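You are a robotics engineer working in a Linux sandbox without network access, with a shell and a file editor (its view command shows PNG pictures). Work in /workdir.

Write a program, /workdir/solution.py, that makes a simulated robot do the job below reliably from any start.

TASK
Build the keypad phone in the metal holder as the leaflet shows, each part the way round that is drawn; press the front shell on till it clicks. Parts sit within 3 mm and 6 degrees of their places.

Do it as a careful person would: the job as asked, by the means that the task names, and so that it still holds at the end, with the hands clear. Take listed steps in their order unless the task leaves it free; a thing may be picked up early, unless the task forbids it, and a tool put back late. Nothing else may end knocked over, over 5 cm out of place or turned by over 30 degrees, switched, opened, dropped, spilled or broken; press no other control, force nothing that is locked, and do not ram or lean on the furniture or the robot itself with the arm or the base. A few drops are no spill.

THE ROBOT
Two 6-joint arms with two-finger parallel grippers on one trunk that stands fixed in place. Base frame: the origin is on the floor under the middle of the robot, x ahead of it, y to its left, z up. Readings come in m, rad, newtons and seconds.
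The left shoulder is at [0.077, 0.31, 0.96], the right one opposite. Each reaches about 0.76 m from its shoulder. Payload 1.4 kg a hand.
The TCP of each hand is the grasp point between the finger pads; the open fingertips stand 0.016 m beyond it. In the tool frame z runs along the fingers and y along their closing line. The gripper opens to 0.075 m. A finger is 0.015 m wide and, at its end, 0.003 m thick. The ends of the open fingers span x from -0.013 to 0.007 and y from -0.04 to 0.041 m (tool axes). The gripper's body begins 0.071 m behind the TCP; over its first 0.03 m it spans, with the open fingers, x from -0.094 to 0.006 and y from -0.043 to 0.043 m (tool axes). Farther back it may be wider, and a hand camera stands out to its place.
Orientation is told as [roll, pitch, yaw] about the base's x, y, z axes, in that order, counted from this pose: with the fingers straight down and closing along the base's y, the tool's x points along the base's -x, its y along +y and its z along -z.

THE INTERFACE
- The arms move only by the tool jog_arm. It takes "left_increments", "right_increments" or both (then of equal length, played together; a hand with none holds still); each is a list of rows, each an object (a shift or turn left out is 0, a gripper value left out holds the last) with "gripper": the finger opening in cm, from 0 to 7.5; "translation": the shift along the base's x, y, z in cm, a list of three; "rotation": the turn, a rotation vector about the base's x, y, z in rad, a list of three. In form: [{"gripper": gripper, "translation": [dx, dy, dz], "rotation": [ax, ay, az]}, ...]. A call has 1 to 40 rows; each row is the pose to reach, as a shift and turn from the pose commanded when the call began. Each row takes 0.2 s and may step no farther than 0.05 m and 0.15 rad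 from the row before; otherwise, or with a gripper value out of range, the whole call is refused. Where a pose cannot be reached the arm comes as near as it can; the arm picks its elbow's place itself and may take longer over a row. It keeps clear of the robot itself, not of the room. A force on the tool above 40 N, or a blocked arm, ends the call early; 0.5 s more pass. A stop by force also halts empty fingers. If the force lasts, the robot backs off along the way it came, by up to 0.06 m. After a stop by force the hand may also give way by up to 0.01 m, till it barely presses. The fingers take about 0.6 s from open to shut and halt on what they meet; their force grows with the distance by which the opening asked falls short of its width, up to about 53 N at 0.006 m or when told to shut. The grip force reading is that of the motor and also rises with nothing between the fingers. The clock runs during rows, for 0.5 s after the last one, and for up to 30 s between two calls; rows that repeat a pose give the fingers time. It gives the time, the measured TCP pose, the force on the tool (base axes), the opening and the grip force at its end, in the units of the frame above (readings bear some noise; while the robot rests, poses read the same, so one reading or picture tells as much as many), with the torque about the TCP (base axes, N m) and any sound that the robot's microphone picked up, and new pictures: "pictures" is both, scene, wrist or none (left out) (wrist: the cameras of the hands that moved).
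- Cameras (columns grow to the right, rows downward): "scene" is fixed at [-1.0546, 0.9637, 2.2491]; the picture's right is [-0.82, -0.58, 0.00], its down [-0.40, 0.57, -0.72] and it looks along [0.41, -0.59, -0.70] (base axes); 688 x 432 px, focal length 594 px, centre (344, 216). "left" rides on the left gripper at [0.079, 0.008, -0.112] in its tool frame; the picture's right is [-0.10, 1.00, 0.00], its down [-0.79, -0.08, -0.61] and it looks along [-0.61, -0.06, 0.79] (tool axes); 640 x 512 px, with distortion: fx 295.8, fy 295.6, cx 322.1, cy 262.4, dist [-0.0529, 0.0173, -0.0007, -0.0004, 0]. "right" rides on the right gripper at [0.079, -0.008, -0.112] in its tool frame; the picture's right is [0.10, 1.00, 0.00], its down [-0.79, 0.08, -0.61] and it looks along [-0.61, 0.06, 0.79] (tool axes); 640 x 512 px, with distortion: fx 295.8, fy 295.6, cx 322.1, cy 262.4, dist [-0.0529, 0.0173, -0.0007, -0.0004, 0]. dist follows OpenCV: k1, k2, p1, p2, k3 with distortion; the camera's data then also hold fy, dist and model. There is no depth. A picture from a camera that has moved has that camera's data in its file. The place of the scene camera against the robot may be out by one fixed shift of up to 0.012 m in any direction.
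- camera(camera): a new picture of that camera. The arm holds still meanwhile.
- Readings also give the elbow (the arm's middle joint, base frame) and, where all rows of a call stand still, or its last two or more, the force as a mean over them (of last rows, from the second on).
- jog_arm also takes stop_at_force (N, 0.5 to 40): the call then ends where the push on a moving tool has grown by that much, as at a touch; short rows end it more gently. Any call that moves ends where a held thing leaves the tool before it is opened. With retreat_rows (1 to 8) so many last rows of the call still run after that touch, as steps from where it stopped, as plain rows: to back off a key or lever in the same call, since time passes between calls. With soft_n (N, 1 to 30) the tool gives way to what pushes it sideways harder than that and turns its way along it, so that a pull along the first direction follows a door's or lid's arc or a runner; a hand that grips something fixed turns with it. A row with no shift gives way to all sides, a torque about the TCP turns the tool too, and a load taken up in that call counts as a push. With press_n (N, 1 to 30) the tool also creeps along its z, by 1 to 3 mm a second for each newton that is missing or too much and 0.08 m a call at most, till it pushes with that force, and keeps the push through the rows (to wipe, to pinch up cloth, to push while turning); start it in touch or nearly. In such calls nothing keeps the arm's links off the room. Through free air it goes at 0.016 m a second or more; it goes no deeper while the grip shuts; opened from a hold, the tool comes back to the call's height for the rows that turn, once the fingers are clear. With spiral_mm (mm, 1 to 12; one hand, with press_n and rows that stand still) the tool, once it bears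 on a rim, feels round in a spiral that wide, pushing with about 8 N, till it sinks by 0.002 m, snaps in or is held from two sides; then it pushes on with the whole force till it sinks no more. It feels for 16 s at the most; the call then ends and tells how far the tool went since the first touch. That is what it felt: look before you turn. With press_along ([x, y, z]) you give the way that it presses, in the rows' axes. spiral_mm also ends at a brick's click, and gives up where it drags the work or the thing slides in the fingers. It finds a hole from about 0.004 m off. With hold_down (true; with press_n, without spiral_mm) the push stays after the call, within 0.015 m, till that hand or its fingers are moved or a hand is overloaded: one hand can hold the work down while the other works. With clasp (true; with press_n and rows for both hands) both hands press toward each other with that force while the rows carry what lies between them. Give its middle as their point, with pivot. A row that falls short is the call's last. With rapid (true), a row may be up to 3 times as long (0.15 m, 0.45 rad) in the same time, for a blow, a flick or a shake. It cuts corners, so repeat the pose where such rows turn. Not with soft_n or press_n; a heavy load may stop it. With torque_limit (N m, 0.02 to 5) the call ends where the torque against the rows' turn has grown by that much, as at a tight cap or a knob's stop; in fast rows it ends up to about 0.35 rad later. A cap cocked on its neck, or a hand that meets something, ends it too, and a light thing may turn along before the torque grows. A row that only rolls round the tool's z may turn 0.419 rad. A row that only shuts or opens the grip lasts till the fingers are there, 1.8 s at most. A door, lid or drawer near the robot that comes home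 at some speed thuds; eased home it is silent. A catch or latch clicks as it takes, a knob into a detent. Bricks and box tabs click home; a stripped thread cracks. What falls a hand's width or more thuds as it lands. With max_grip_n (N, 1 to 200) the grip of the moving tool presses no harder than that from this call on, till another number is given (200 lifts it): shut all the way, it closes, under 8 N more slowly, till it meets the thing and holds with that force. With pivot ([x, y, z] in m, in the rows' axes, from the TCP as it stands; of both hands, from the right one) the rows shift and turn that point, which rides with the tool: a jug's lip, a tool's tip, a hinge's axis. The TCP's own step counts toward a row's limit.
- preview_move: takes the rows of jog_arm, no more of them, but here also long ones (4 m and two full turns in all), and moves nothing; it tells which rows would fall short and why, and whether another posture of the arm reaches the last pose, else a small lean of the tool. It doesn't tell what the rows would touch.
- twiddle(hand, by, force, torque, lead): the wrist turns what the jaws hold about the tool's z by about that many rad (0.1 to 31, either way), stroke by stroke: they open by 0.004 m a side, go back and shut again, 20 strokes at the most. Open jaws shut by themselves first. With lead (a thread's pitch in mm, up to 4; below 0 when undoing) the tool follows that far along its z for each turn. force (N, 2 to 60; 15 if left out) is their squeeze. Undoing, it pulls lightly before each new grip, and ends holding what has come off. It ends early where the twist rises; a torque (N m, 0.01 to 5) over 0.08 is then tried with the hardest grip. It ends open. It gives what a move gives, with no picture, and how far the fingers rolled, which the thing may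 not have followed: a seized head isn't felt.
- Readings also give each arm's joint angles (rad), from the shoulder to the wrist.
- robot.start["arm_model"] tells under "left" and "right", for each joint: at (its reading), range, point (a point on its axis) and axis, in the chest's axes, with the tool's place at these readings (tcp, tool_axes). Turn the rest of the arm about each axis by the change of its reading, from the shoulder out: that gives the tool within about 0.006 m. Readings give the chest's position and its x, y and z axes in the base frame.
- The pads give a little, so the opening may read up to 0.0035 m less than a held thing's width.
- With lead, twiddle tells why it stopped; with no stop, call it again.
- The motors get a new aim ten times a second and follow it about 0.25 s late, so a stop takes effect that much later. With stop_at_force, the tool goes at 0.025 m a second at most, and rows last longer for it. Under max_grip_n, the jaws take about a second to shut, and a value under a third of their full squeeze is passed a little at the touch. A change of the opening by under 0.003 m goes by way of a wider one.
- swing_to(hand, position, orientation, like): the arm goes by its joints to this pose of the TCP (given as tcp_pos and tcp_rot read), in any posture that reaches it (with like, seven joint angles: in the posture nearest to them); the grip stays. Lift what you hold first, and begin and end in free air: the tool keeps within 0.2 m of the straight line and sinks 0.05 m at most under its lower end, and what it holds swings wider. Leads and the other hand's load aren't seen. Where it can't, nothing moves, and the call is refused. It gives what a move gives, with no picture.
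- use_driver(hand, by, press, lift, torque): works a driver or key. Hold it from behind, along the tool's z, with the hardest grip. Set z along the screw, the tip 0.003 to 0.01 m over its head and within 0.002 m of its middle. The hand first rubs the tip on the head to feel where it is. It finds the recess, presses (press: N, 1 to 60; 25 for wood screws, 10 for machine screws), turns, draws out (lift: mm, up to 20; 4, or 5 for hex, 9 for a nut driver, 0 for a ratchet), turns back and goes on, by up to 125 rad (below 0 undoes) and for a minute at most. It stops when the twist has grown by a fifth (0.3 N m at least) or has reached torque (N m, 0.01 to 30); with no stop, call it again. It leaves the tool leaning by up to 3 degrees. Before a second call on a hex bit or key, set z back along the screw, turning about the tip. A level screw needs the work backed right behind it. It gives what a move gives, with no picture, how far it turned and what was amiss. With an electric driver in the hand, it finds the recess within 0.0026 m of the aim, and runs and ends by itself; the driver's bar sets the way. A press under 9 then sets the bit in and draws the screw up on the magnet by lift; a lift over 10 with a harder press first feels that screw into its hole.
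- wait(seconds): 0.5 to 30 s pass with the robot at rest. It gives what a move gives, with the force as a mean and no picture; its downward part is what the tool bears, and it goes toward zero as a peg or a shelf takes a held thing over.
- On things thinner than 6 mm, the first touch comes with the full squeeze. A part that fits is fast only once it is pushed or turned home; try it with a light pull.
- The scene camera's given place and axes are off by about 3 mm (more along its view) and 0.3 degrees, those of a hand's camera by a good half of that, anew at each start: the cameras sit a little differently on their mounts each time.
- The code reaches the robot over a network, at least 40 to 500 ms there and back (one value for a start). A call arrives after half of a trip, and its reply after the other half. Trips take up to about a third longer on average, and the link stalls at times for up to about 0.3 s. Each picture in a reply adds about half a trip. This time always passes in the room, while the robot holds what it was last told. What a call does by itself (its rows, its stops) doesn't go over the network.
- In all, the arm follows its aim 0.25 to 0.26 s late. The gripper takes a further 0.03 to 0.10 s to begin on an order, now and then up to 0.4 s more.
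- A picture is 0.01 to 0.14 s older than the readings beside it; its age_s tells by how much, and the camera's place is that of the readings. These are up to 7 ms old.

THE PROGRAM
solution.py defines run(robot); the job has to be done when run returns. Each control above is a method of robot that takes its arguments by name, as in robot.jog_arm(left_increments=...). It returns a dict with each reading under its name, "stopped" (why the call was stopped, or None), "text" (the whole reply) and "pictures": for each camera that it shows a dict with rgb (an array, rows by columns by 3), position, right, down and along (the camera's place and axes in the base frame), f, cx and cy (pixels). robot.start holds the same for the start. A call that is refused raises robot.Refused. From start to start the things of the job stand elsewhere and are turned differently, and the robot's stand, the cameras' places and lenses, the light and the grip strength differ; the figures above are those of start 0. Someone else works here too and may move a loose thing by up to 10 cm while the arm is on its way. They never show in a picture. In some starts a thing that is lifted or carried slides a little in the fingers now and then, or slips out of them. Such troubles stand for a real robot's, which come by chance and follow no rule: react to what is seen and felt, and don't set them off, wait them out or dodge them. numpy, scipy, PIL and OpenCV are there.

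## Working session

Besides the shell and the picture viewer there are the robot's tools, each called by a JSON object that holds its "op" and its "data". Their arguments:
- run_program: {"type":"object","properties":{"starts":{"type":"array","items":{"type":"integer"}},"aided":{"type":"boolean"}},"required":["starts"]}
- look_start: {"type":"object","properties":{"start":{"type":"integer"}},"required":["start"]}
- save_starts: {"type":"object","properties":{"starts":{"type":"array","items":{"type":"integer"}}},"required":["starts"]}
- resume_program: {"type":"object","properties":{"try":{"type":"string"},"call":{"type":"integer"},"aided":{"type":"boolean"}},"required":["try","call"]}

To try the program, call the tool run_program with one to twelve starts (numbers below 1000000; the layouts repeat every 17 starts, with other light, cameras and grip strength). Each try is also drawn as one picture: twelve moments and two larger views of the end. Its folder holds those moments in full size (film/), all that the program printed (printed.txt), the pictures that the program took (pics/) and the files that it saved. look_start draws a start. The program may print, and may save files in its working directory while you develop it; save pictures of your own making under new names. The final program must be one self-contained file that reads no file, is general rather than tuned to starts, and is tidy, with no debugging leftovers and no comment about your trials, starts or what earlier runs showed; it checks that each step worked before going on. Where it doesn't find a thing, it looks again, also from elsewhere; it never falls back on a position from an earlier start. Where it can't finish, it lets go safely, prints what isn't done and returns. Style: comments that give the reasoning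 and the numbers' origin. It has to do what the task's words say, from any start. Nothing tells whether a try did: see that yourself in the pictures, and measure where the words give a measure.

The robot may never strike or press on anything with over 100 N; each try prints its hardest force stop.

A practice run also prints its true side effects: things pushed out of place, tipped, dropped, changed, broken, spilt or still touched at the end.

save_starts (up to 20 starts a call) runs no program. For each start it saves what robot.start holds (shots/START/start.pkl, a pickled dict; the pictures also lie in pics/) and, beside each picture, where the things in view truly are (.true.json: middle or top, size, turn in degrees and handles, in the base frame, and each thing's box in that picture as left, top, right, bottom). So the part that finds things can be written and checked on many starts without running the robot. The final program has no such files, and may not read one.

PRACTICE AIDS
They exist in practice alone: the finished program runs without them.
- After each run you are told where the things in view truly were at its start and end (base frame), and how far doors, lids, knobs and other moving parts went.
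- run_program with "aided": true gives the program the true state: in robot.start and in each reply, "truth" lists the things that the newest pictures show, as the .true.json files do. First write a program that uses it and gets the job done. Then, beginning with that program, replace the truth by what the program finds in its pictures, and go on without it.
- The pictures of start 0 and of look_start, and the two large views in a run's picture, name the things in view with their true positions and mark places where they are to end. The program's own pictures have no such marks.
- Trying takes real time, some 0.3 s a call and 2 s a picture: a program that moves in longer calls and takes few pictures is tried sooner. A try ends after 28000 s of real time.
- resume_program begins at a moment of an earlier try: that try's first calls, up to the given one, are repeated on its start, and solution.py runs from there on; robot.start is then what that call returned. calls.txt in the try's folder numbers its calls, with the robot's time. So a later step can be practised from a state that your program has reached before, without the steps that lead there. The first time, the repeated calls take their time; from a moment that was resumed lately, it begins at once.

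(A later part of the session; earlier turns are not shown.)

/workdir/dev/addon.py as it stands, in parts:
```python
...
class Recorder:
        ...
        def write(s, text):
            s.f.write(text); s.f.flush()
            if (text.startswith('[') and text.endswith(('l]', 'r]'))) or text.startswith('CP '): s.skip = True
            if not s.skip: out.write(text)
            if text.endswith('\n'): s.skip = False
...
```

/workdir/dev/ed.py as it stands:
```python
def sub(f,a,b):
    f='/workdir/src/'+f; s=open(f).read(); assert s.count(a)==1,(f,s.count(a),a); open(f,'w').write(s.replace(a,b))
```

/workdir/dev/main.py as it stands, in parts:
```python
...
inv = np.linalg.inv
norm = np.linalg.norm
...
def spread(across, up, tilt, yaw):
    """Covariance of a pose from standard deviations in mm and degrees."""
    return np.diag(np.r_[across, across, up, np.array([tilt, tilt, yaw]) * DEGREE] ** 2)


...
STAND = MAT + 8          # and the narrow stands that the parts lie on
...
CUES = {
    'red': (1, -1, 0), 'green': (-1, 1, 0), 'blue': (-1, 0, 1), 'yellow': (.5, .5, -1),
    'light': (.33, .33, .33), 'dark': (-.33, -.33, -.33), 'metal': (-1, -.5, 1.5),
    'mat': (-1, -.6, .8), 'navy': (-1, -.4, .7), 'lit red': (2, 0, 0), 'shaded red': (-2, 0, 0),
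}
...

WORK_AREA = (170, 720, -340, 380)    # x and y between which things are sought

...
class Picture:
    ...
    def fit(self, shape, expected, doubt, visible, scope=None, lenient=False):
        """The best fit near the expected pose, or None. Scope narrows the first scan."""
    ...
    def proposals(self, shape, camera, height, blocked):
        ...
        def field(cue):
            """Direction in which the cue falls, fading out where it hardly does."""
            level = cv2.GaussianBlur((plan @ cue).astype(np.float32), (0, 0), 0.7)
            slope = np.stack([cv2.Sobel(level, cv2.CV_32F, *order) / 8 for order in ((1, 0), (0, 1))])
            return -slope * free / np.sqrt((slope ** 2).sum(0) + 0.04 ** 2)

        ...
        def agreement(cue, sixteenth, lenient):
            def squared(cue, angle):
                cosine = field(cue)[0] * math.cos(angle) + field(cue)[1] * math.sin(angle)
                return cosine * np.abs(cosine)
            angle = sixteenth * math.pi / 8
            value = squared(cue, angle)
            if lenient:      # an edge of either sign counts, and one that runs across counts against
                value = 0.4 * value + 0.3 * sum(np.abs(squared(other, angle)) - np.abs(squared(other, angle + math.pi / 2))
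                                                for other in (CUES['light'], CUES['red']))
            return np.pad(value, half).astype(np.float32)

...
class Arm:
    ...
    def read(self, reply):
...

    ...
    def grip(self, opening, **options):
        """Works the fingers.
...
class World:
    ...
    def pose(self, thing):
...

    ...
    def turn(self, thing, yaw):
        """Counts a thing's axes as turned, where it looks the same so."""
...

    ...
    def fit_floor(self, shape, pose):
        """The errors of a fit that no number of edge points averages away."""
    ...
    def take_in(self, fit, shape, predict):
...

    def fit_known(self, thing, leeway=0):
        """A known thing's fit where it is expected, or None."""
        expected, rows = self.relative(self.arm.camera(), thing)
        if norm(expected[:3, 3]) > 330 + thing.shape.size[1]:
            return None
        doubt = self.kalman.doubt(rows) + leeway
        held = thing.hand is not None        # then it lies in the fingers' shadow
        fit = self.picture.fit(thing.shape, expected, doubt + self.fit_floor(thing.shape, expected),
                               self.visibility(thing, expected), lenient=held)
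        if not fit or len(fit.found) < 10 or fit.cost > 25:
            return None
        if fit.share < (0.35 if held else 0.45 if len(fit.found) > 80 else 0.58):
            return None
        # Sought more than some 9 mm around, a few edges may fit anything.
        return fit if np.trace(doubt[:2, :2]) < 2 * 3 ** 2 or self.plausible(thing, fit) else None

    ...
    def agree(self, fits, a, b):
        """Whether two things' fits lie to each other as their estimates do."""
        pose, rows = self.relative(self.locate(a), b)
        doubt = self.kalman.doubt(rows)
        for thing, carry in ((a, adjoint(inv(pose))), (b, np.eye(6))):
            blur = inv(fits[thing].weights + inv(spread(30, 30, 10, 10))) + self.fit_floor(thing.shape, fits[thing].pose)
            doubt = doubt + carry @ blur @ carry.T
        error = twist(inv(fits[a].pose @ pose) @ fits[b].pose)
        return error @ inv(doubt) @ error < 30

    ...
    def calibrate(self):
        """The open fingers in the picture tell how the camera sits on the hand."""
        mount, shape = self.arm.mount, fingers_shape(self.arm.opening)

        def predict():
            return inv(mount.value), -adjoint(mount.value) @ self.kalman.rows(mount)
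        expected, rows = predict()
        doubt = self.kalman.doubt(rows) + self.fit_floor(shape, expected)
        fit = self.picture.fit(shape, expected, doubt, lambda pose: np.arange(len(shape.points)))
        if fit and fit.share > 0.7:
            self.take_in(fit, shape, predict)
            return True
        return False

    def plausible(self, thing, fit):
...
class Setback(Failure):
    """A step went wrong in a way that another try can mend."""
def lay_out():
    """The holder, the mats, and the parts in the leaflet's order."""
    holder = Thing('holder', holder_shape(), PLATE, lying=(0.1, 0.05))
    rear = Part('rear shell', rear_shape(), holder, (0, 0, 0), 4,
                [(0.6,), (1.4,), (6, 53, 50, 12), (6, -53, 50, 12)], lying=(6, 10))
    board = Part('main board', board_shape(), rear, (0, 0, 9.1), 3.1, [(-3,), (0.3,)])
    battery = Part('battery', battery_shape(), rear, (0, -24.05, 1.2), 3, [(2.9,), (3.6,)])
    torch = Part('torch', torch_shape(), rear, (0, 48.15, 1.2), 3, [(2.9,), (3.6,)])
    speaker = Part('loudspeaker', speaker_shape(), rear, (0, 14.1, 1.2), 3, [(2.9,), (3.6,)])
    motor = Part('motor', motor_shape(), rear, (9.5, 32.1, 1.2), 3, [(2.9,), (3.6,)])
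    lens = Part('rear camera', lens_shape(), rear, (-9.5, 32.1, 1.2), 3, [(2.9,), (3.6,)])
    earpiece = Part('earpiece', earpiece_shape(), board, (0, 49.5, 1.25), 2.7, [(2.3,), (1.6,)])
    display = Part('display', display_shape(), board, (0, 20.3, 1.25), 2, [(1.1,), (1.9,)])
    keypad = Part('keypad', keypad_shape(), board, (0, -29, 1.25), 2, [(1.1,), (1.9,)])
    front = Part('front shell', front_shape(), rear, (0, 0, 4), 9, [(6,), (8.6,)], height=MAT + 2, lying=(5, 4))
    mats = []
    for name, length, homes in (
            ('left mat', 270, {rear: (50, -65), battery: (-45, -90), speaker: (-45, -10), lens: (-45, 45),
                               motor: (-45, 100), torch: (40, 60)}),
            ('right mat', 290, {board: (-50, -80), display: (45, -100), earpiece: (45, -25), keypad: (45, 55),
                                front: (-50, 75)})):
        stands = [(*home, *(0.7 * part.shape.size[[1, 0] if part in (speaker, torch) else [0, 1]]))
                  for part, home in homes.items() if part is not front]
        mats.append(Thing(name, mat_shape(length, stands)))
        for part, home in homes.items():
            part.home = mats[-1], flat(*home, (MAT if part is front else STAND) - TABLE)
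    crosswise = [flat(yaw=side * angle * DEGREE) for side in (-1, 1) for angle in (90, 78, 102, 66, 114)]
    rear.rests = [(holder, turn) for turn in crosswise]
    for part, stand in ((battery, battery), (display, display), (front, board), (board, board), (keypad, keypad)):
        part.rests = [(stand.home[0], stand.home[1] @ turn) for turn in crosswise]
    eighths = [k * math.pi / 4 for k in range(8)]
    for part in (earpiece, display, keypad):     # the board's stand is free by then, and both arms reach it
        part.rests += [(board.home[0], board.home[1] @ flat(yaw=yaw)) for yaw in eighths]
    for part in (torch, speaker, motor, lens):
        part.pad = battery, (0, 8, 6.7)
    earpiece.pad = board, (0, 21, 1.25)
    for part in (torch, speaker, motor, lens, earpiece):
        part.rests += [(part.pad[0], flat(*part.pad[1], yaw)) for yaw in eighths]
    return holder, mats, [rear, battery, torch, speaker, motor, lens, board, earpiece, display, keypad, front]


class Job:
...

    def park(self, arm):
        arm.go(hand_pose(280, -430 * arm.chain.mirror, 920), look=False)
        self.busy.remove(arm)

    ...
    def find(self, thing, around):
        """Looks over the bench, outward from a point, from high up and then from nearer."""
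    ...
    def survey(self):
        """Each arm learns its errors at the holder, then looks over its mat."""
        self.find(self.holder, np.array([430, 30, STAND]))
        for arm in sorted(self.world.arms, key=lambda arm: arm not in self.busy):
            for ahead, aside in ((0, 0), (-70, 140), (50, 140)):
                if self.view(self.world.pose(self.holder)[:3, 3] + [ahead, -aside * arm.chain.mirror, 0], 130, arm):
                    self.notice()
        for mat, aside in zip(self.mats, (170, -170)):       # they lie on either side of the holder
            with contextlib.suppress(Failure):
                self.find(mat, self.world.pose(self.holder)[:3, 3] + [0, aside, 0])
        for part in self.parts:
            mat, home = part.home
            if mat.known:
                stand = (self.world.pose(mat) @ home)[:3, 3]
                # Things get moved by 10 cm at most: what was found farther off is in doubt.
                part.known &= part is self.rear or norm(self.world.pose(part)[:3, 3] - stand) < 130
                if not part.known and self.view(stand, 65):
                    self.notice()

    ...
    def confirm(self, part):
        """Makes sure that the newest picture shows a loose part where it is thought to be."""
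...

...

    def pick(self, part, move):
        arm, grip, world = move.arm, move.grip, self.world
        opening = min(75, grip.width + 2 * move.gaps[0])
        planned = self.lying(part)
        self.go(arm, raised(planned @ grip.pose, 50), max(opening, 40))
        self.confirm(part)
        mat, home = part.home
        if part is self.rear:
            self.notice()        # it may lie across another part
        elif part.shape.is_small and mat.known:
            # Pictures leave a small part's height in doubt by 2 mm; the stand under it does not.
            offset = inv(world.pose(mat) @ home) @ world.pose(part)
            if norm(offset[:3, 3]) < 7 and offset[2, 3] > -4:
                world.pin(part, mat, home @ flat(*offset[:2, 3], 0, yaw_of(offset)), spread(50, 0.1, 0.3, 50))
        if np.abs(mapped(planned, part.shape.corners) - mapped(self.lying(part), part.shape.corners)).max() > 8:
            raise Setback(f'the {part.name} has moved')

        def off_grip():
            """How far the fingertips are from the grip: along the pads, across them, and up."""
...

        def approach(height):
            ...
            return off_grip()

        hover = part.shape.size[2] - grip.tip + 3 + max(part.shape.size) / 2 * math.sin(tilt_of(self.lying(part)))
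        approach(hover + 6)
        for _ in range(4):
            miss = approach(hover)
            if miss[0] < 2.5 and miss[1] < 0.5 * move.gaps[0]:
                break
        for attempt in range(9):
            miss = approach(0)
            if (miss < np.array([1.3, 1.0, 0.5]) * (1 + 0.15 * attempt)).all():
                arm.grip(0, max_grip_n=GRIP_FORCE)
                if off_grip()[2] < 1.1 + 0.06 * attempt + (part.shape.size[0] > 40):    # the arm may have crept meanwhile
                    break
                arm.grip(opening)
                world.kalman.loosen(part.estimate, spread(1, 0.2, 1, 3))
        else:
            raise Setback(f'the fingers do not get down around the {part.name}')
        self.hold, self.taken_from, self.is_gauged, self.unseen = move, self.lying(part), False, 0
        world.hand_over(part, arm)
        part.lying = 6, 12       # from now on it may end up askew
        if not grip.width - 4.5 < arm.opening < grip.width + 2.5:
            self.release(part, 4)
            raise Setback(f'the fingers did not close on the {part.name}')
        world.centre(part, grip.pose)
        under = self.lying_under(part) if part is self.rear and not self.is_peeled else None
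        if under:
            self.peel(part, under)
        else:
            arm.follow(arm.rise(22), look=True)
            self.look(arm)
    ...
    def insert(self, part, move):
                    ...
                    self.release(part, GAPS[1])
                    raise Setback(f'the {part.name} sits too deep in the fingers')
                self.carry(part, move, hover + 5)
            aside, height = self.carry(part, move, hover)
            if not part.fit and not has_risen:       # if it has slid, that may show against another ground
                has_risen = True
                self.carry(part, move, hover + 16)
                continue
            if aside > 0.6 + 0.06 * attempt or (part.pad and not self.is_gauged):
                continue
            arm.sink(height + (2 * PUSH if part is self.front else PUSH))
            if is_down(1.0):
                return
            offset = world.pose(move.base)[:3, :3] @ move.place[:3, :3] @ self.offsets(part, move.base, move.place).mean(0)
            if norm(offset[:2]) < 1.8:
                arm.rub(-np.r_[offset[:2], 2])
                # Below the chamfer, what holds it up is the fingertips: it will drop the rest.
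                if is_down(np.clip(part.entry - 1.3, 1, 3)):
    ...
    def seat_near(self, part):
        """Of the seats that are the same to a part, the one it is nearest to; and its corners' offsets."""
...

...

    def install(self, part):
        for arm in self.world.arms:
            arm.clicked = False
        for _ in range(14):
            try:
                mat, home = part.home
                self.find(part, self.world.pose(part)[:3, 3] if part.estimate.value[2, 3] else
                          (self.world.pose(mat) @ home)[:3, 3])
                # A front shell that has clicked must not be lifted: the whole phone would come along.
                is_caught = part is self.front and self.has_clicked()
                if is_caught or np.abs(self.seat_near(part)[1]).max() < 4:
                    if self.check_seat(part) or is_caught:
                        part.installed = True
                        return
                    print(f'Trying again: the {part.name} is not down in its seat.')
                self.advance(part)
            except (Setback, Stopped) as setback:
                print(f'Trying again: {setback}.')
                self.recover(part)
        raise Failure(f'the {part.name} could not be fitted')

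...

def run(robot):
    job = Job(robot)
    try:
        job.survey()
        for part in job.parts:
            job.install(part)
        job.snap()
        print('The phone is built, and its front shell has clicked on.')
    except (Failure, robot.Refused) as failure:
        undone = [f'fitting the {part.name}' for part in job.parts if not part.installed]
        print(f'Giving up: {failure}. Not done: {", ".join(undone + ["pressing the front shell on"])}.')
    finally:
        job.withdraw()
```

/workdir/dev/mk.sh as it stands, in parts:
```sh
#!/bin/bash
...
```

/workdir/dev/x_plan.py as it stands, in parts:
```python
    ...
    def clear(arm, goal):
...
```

{"op": "resume_program", "data": {"try": "038_start37", "call": 22}}

```text
start 37: the program ran to its end; ended at 139 s after 23 calls; force stops 0; side effects: keypad rear is still touched; picture: runs/044_start37/film.png
truly, at the start (base frame, m): rear shell middle [0.346, -0.048, 0.759], turned -3.0 degrees; small battery middle [0.315, 0.24, 0.755], turned 90.0 degrees; loudspeaker middle [0.395, 0.24, 0.755], turned 0.0 degrees; rear camera middle [0.45, 0.24, 0.755], turned -90.0 degrees; vibration motor middle [0.505, 0.24, 0.755], turned -90.0 degrees; torch module middle [0.465, 0.155, 0.755], turned 0.0 degrees; main board middle [0.33, -0.087, 0.754], turned -92.0 degrees; display module middle [0.307, -0.181, 0.754], turned 88.0 degrees; earpiece middle [0.382, -0.183, 0.754], turned -92.0 degrees; keypad middle [0.462, -0.186, 0.756], turned -92.0 degrees; front shell middle [0.485, -0.095, 0.75], turned -92.0 degrees; parts rest middle [0.405, 0.195, 0.746], turned -90.0 degrees; parts rest middle [0.408, -0.139, 0.746], turned -92.0 degrees; mended phone middle [0.355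, -0.31, 0.748], turned -86.0 degrees; boxed charger middle [0.495, -0.31, 0.749], turned -95.0 degrees; brown mailer left inner wall middle [0.355, -0.431, 0.741], turned to -0.0 degrees (shut 90.0, open 0.0)
truly, at the end (base frame, m): rear shell middle [0.343, -0.036, 0.775], turned -3.0 degrees; small battery middle [0.315, 0.24, 0.755], turned 90.0 degrees; loudspeaker middle [0.395, 0.24, 0.755], turned 0.0 degrees; vibration motor middle [0.505, 0.24, 0.755], turned -90.0 degrees; torch module middle [0.465, 0.155, 0.755], turned 0.0 degrees; main board middle [0.326, -0.075, 0.771], turned -91.0 degrees; display module middle [0.307, -0.181, 0.754], turned 88.0 degrees; earpiece middle [0.382, -0.183, 0.754], turned -92.0 degrees; keypad middle [0.462, -0.186, 0.756], turned -92.0 degrees; front shell middle [0.485, -0.095, 0.75], turned -92.0 degrees; parts rest middle [0.408, -0.139, 0.746], turned -92.0 degrees; parts rest middle [0.405, 0.195, 0.746], turned -90.0 degrees; mended phone middle [0.355, -0.31, 0.748], turned -86.0 degrees; boxed charger middle [0.495, -0.31, 0.749], turned -95.0 degrees; brown mailer left inner wall middle [0.355, -0.431, 0.741], turned to -0.0 degrees (shut 90.0, open 0.0); leaflet middle [0.71, 0.056, 0.873], turned -96.0 degrees
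truly, parts that move: brown mailer left inner wall turns from 90 (shut) to 0 (open) degrees: -0 at the start, -0 to -0 on the way, -0 at the end; brown mailer left outer wall turns from 90 (shut) to 0 (open) degrees: -0 at the start, -0 to -0 on the way, -0 at the end; brown mailer left front ear turns from 90 (shut) to 0 (open) degrees: -0 at the start, -0 to -0 on the way, -0 at the end
resumed 85.7 85.7 [-0.2 -0.2  0. ]
shell in board [-38.87  15.41   0.23] yaw 88.6 normal [-1.1   0.11] fits [None, None]
A clear True
settled right 0 [0.34 0.02 0.28]
gripped r F [-1.6, -1.1, 1.5] T [0.06, 0.01, 0.01] w 39.5 g 56.9 shell in board [-38.68  18.     1.56] yaw 89.4 normal [-4.13 -1.91] fits [0.65, None]
B clear 42 True -92
settled left 0 [-0.31  0.95 -0.28]
B l F [-0.8, 0.5, -0.4] T [-0.09, 0.02, -0.01] w 46.7 g 57.3 n 38
39 (0, 20, 20) r F [-1.5, 0.0, -1.8] T [0.11, -0.27, 0.04] w 39.5 g 57.3 edge [-0.4 -1.1 15.4] [-0.3 -0.1  0.1] 
     l F [0.2, -0.5, -1.5] T [-0.09, 0.16, 0.01] w 46.7 g 56.8 [-0.9  0.2 15.8]
40 (8, 26, 20) r F [4.5, 4.8, -5.1] T [-0.5, 0.28, -0.02] w 39.5 g 57.1 edge [ 7.9 -3.1 14.2] [-0.6  5.2 -0.8] 
     l F [0.4, -2.2, 1.0] T [0.15, -0.06, 0.07] w 46.7 g 57.2 [-1.4 -7.5 20.9]
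41 (16, 32, 18) r F [0.2, 3.1, -5.3] T [-0.79, -0.01, -0.11] w 39.5 g 56.5 edge [15.8 -5.  13.3] [-0.7 10.7 -1.3] 
     l F [0.1, -2.9, 2.8] T [0.21, 0.24, 0.06] w 46.7 g 57.0 [ -1.9 -15.8  26.4]
42 (24, 36, 16) r F [1.4, 4.0, -6.5] T [-1.0, -0.09, -0.06] w 39.5 g 57.8 edge [19.2 -6.  12.3] [-0.6 17.1 -1.3] 
     l F [-1.7, -2.2, 4.3] T [0.22, 0.46, 0.08] w 46.7 g 57.3 [ -2.5 -21.9  32.4]
43 (32, 40, 14) r F [2.7, -3.8, -0.8] T [0.17, 0.04, 0.05] w 3.5 g 56.3 edge [16.4 -4.6 23.6] [-1.2 27.5 -1.7] 
     l F [-0.5, 2.8, 0.5] T [-0.4, 0.03, -0.25] w 46.7 g 56.7 [-2.7  2.4 11.9]
44 (40, 44, 12) r F [0.7, -3.6, 0.2] T [-0.05, 0.03, -0.03] w 2.2 g 57.4 edge [15.7 -3.4 25.3] [-0.7 35.1 -1.9] 
     l F [0.1, 3.4, 1.1] T [-0.3, 0.08, -0.21] w 46.7 g 57.2 [-2.1  4.4 11.2]
45 (20, 30, 20) r F [0.0, -3.8, -2.1] T [0.2, 0.05, 0.02] w 2.5 g 57.0 edge [10.5 -5.4 20.4] [-1.5 18.2 -1.1] 
     l F [0.4, 2.5, -1.6] T [-0.19, -0.07, -0.13] w 46.7 g 56.8 [-4.3  8.1 10.9]
real seconds 93
```

```bash
cd /workdir/dev; rm -f /tmp/a.png; python pics.py 044_start37 39,42,43 200,100,500,320 1.75 2; ls -la /tmp/a.png
```

```text
-rw-r--r-- 1 agent agent 1466441 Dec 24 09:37 /tmp/a.png
```

View /tmp/a.png

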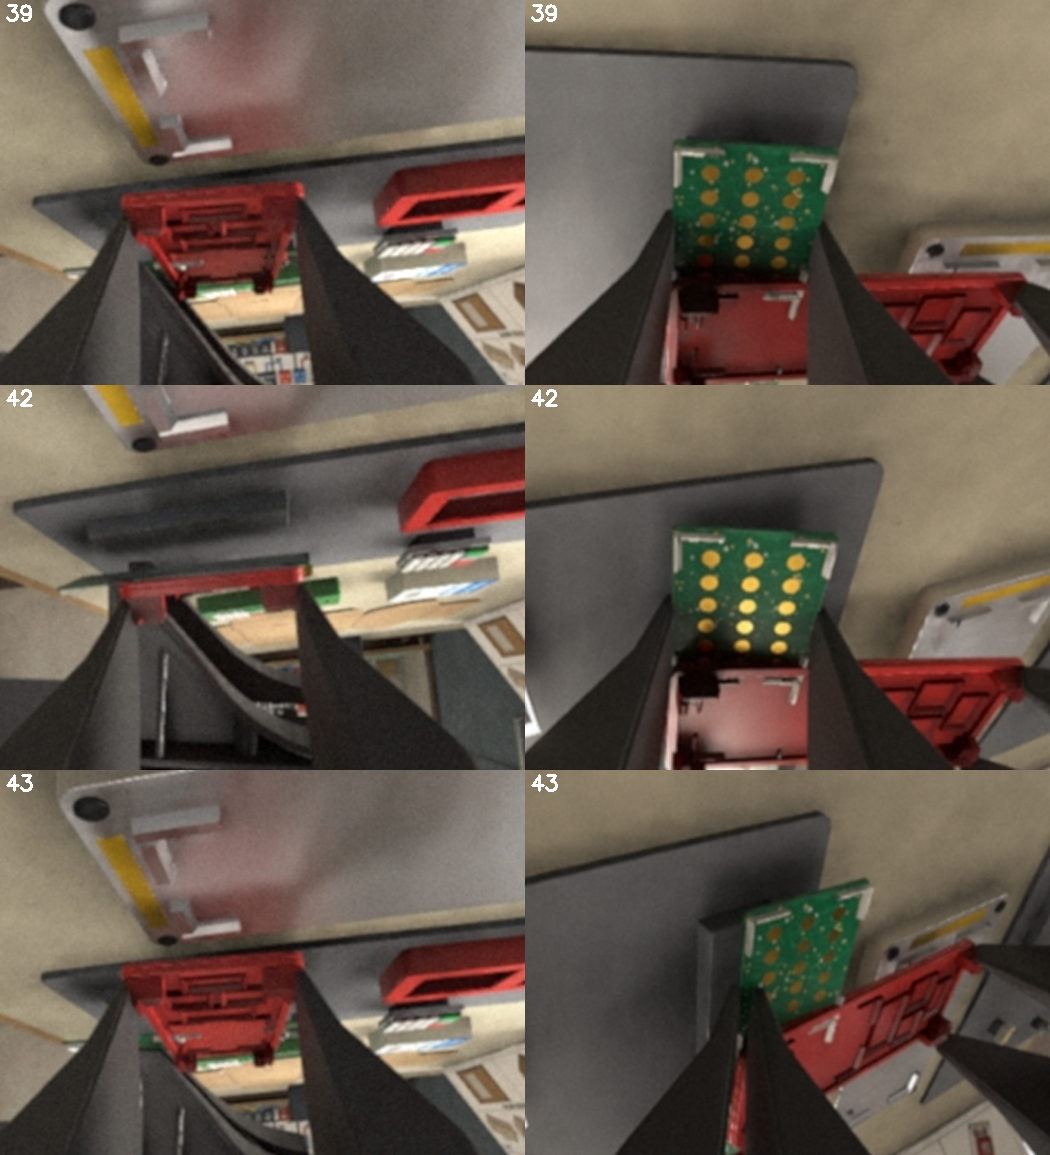

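```bash
cd /workdir; bash dev/mk.sh; awk 'length>120{print FILENAME":"FNR": "length}' src/*.py | while IFS=: read f n l; do sed -n "${n}p" $f | grep -v '#D$' | sed "s#^#$f:$n #"; done; python -m pyflakes dev/main.py 2>&1 | head; python - <<'E'
import ast,re
src=open('/workdir/dev/main.py').read(); t=ast.parse(src)
names=[n.name for n in ast.walk(t) if isinstance(n,(ast.FunctionDef,ast.ClassDef))]+[x.id for n in t.body if isinstance(n,ast.Assign) for y in n.targets for x in ast.walk(y) if isinstance(x,ast.Name)]
print([n for n in set(names) if len(re.findall(r'\b'+n+r'\b',src))<2])
attrs={n.attr for n in ast.walk(t) if isinstance(n,ast.Attribute) and isinstance(n.ctx,ast.Store)}
loads={n.attr for n in ast.walk(t) if isinstance(n,ast.Attribute) and isinstance(n.ctx,ast.Load)}
print('stored only',attrs-loads); print(len(src.splitlines()))
for m in re.finditer(r'\n\n\n\n+|[^\n]\n    def |[^\n]\n\ndef |[^\n]\n\nclass ',src): print(src[:m.start()].count('\n')+1, repr(src[m.start()-20:m.end()+25]))
E
```

```text
src/c_vision.py:213                 value = 0.4 * value + 0.3 * sum(np.abs(squared(other, angle)) - np.abs(squared(other, angle + math.pi / 2))
src/e_world.py:133             blur = inv(fits[thing].weights + inv(spread(30, 30, 10, 10))) + self.fit_floor(thing.shape, fits[thing].pose)
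src/g_job.py:265                 if off_grip()[2] < 1.1 + 0.06 * attempt + (part.shape.size[0] > 40):    # the arm may have crept meanwhile
src/g_job.py:400             offset = world.pose(move.base)[:3, :3] @ move.place[:3, :3] @ self.offsets(part, move.base, move.place).mean(0)
src/g_job.py:420         return min(((seat, self.offsets(part, part.parent, seat)) for seat in part.seats), key=lambda pair: norm(pair[1]))
python3.13: No module named pyflakes
['run']
stored only set()
1900
31 '---------------------\n\ndef motion(change):\n    pose '
402 'cost\n\n\nclass Picture:\n    def __init__(self, data):\n   '
603 '---------------------\n\nclass Estimate:\n    """A pose o'
615 'hange\n\n\nclass Filter:\n    def __init__(self):\n        s'
751 ').min())\n\n\nclass Arm:\n    def __init__(self, robot, sid'
928 '---------------------\n\nclass Thing:\n    def __init__(s'
930 '-------\n\nclass Thing:\n    def __init__(self, name, shap'
941 'icture\n\n\nclass World:\n    def __init__(self, robot, thi'
1178 '\n        return True\n\n\n\n\n# -----------------------'
1218 '\n\n\nclass Part(Thing):\n    def __init__(self, name, shap'
1420 ', front]\n\n\nclass Job:\n    def __init__(self, robot):\n  '
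```

```bash
cd /workdir; python - <<'E'
import glob,re,collections
c=collections.Counter()
for f in sorted(glob.glob('runs/0[34][0-9]_*/notes.txt')):
    if f[5:8]<'037' or f[5:8]>'040': continue
    done=[]; cur=None
    for l in open(f):
        if l.startswith('CP'):
            if cur: done.append(cur)
            cur=l[3:].split(' call')[0][:6]; continue
        if '|' not in l or not(' SEAT ' in l or ' at ' in l or 'sunk' in l): continue
        fits=set(re.findall(r'([a-z ]{5,6}):\d',l.split('|')[-1])); fits={x.strip() for x in fits}
        kind='SEAT' if 'SEAT' in l else 'sunk' if 'sunk' in l else 'at'
        if kind=='at': continue
        c[cur,kind,'holder' in fits, sum(d.strip() in fits for d in done)>0]+=1
for k in sorted(c): print(k,c[k])
E
```

```text
('batter', 'SEAT', True, True) 19
('batter', 'sunk', True, True) 18
('displa', 'SEAT', True, True) 16
('displa', 'sunk', True, True) 16
('earpie', 'SEAT', True, True) 17
('earpie', 'sunk', True, True) 21
('front ', 'SEAT', True, True) 15
('front ', 'sunk', True, False) 4
('front ', 'sunk', True, True) 11
('keypad', 'SEAT', True, True) 17
('keypad', 'sunk', True, True) 19
('loudsp', 'SEAT', True, True) 17
('loudsp', 'sunk', True, True) 18
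('main b', 'SEAT', True, True) 18
('main b', 'sunk', True, True) 18
('motor', 'SEAT', True, True) 17
('motor', 'sunk', True, True) 17
('rear c', 'SEAT', True, True) 18
('rear c', 'sunk', True, True) 20
('rear s', 'SEAT', True, False) 18
('rear s', 'sunk', True, False) 18
('torch', 'SEAT', True, True) 18
('torch', 'sunk', True, True) 23
```

```bash
cd /workdir/dev; python - <<'E'
from ed import sub
sub('c_vision.py', '''            def squared(cue, angle):
                cosine = field(cue)[0] * math.cos(angle) + field(cue)[1] * math.sin(angle)
                return cosine * np.abs(cosine)
            angle = sixteenth * math.pi / 8
            value = squared(cue, angle)
            if lenient:      # an edge of either sign counts, and one that runs across counts against
                value = 0.4 * value + 0.3 * sum(np.abs(squared(other, angle)) - np.abs(squared(other, angle + math.pi / 2))
                                                for other in (CUES['light'], CUES['red']))
''', '''            """How well each cell does for an edge that faces so many sixteenths of a turn."""
            def squared(cue, turn=0.0):
                angle = sixteenth * math.pi / 8 + turn
                cosine = field(cue)[0] * math.cos(angle) + field(cue)[1] * math.sin(angle)
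                return cosine * np.abs(cosine)
            value = squared(cue)
            if lenient:      # an edge of either sign counts, and one that runs across counts against
                value = 0.4 * value + 0.3 * sum(np.abs(squared(other)) - np.abs(squared(other, math.pi / 2))
                                                for other in (CUES['light'], CUES['red']))
''')
sub('c_vision.py', "# x and y between which things are sought", "# x and y between which things are sought: the bench within reach")
sub('e_world.py', '''            blur = inv(fits[thing].weights + inv(spread(30, 30, 10, 10))) + self.fit_floor(thing.shape, fits[thing].pose)
''', '''            fit = fits[thing]
            blur = inv(fit.weights + inv(spread(30, 30, 10, 10))) + self.fit_floor(thing.shape, fit.pose)
''')
sub('e_world.py', "return error @ inv(doubt) @ error < 30", "return error @ inv(doubt) @ error < 30       # chance exceeds this once in 25000 with six unknowns")
sub('e_world.py', '''            self.take_in(fit, shape, predict)
            return True
        return False
''', '''            self.take_in(fit, shape, predict)
''')
sub('e_world.py', '''        if fit.share < (0.35 if held''', '''        # The fewer edges there are to check, the more of them must be found.
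        if fit.share < (0.35 if held''')
sub('g_job.py', '''    """The holder, the mats, and the parts in the leaflet's order."""
''', '''    """The holder, the mats, and the parts in the leaflet's order.

    A part is given by its shape, the part it sits in, the middle of its pocket
    there, the height of the pocket's guides, and its holds (see Part).
    """
''')
sub('g_job.py', '''    mats = []
    for name''', '''    # Each mat has a stand for each of its parts, at these places in the mat's own axes.
    mats = []
    for name''')
sub('g_job.py', '''    crosswise = [flat''', '''    # Where one grip cannot turn a part far enough, it is laid down half way, across a stand or the holder.
    crosswise = [flat''')
sub('g_job.py', '''    for part in (torch, speaker, motor, lens):
        part.pad''', '''    # The small parts first touch a flat top near their pockets: the battery, or the board's shield.
    for part in (torch, speaker, motor, lens):
        part.pad''')
sub('g_job.py', '''    def park(self, arm):
''', '''    def park(self, arm):
        """Takes a hand out to its own side, where the other arm cannot meet it."""
''')
sub('g_job.py', '''        self.find(self.holder, np.array([430, 30, STAND]))
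''', '''        self.find(self.holder, np.array([430, 30, STAND]))       # the search begins amid the arms' common reach
''')
sub('g_job.py', '''    def pick(self, part, move):
        arm''', '''    def pick(self, part, move):
        """Steers the open fingers down around a part, shuts them and lifts it."""
        arm''')
sub('g_job.py', '''        for attempt in range(9):
            miss = approach(0)''', '''        # Landings scatter by about 0.6 mm, so they are repeated; the limits ease a little each time.
        for attempt in range(9):
            miss = approach(0)''')
sub('g_job.py', '''                if off_grip()[2] < 1.1 + 0.06 * attempt + (part.shape.size[0] > 40):    # the arm may have crept meanwhile
''', '''                # The arm may have crept up or down meanwhile; the shells and the board allow 1 mm more of that.
                if off_grip()[2] < 1.1 + 0.06 * attempt + (part.shape.size[0] > 40):
''')
sub('g_job.py', '''        if not grip.width - 4.5 < arm.opening < grip.width + 2.5:
''', '''        if not grip.width - 4.5 < arm.opening < grip.width + 2.5:        # the pads give by up to 3.5 mm
''')
sub('g_job.py', '''            offset = world.pose(move.base)[:3, :3] @ move.place[:3, :3] @ self.offsets(part, move.base, move.place).mean(0)
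''', '''            seat = world.pose(move.base) @ move.place
            offset = seat[:3, :3] @ self.offsets(part, move.base, move.place).mean(0)
''')
sub('g_job.py', '''            if aside > 0.6 + 0.06 * attempt or (part.pad and not self.is_gauged):
''', '''            # Play and chamfer take up 1.3 mm; half of that is left for the way down.
            if aside > 0.6 + 0.06 * attempt or (part.pad and not self.is_gauged):
''')
sub('g_job.py', '''        return min(((seat, self.offsets(part, part.parent, seat)) for seat in part.seats), key=lambda pair: norm(pair[1]))
''', '''        pairs = [(seat, self.offsets(part, part.parent, seat)) for seat in part.seats]
        return min(pairs, key=lambda pair: norm(pair[1]))
''')
sub('g_job.py', '''        self.confirm(part)
        seat, offsets = self.seat_near(part)
''', '''        self.confirm(part)
        if not any(other.fit for other in [other for other in self.parts if other.installed] or [self.holder]):
            raise Setback(f'the {part.parent.name} is not to be seen under the {part.name}')
        seat, offsets = self.seat_near(part)
''')
sub('g_job.py', '''    def install(self, part):
''', '''    def install(self, part):
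        """Looks, moves the part and looks again, until it is seen to sit in its seat."""
''')
sub('g_job.py', '''    except (Failure, robot.Refused) as failure:
        undone''', '''    except (Failure, robot.Refused, np.linalg.LinAlgError) as failure:
        undone''')
sub('g_job.py', '''def run(robot):
    job''', '''def run(robot):
    """Builds the phone; if that fails, it tells what is left to do. The hands end empty and clear."""
    job''')
E
cd ../src; python - <<'E'
import glob
for f in sorted(glob.glob('*.py')):
    s=open(f).read().strip('\n')+'\n'
    if f!='g_job.py': s+='\n\n'
    open(f,'w').write(s)
E
cd ..; bash dev/mk.sh; awk 'length>120' dev/main.py; python -c "
from scipy.stats import chi2; print(1/chi2.sf(30,6))"; grep -n -B3 -A1 '^# -----' dev/main.py | head -30; head -5 dev/addon.py; grep -n "calibrate" src/*.py
```

```text
25439.823910288815
25-    """A step could not be done."""
26-
27-
28:# --------------------------------------------------------------------------
29-# Poses are 4 x 4 matrices. A small change of one is a twist (shift, turn) in
30-# its own axes.
31:# --------------------------------------------------------------------------
32-
--
114-    return result
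115-
116-
117:# --------------------------------------------------------------------------
118-# The things. Sizes were measured in close pictures from many sides. Each has
119-# its origin in the middle of its underside, with y toward the phone's top.
120:# --------------------------------------------------------------------------
121-
--
357-    return solids + [convex(list(itertools.product((8, -100), (-62, 62), (-62, -110))))]
358-
359-
360:# --------------------------------------------------------------------------
361-# Pictures: finding shapes and fitting them.
362:# --------------------------------------------------------------------------
363-
--
599-        return poses
600-
601-
602:# --------------------------------------------------------------------------


# ---- development only ----
import pickle, sys, time, traceback, glob, os
RESUME = None
src/e_world.py:168:    def calibrate(self):
src/g_job.py:109:            self.world.calibrate()
```

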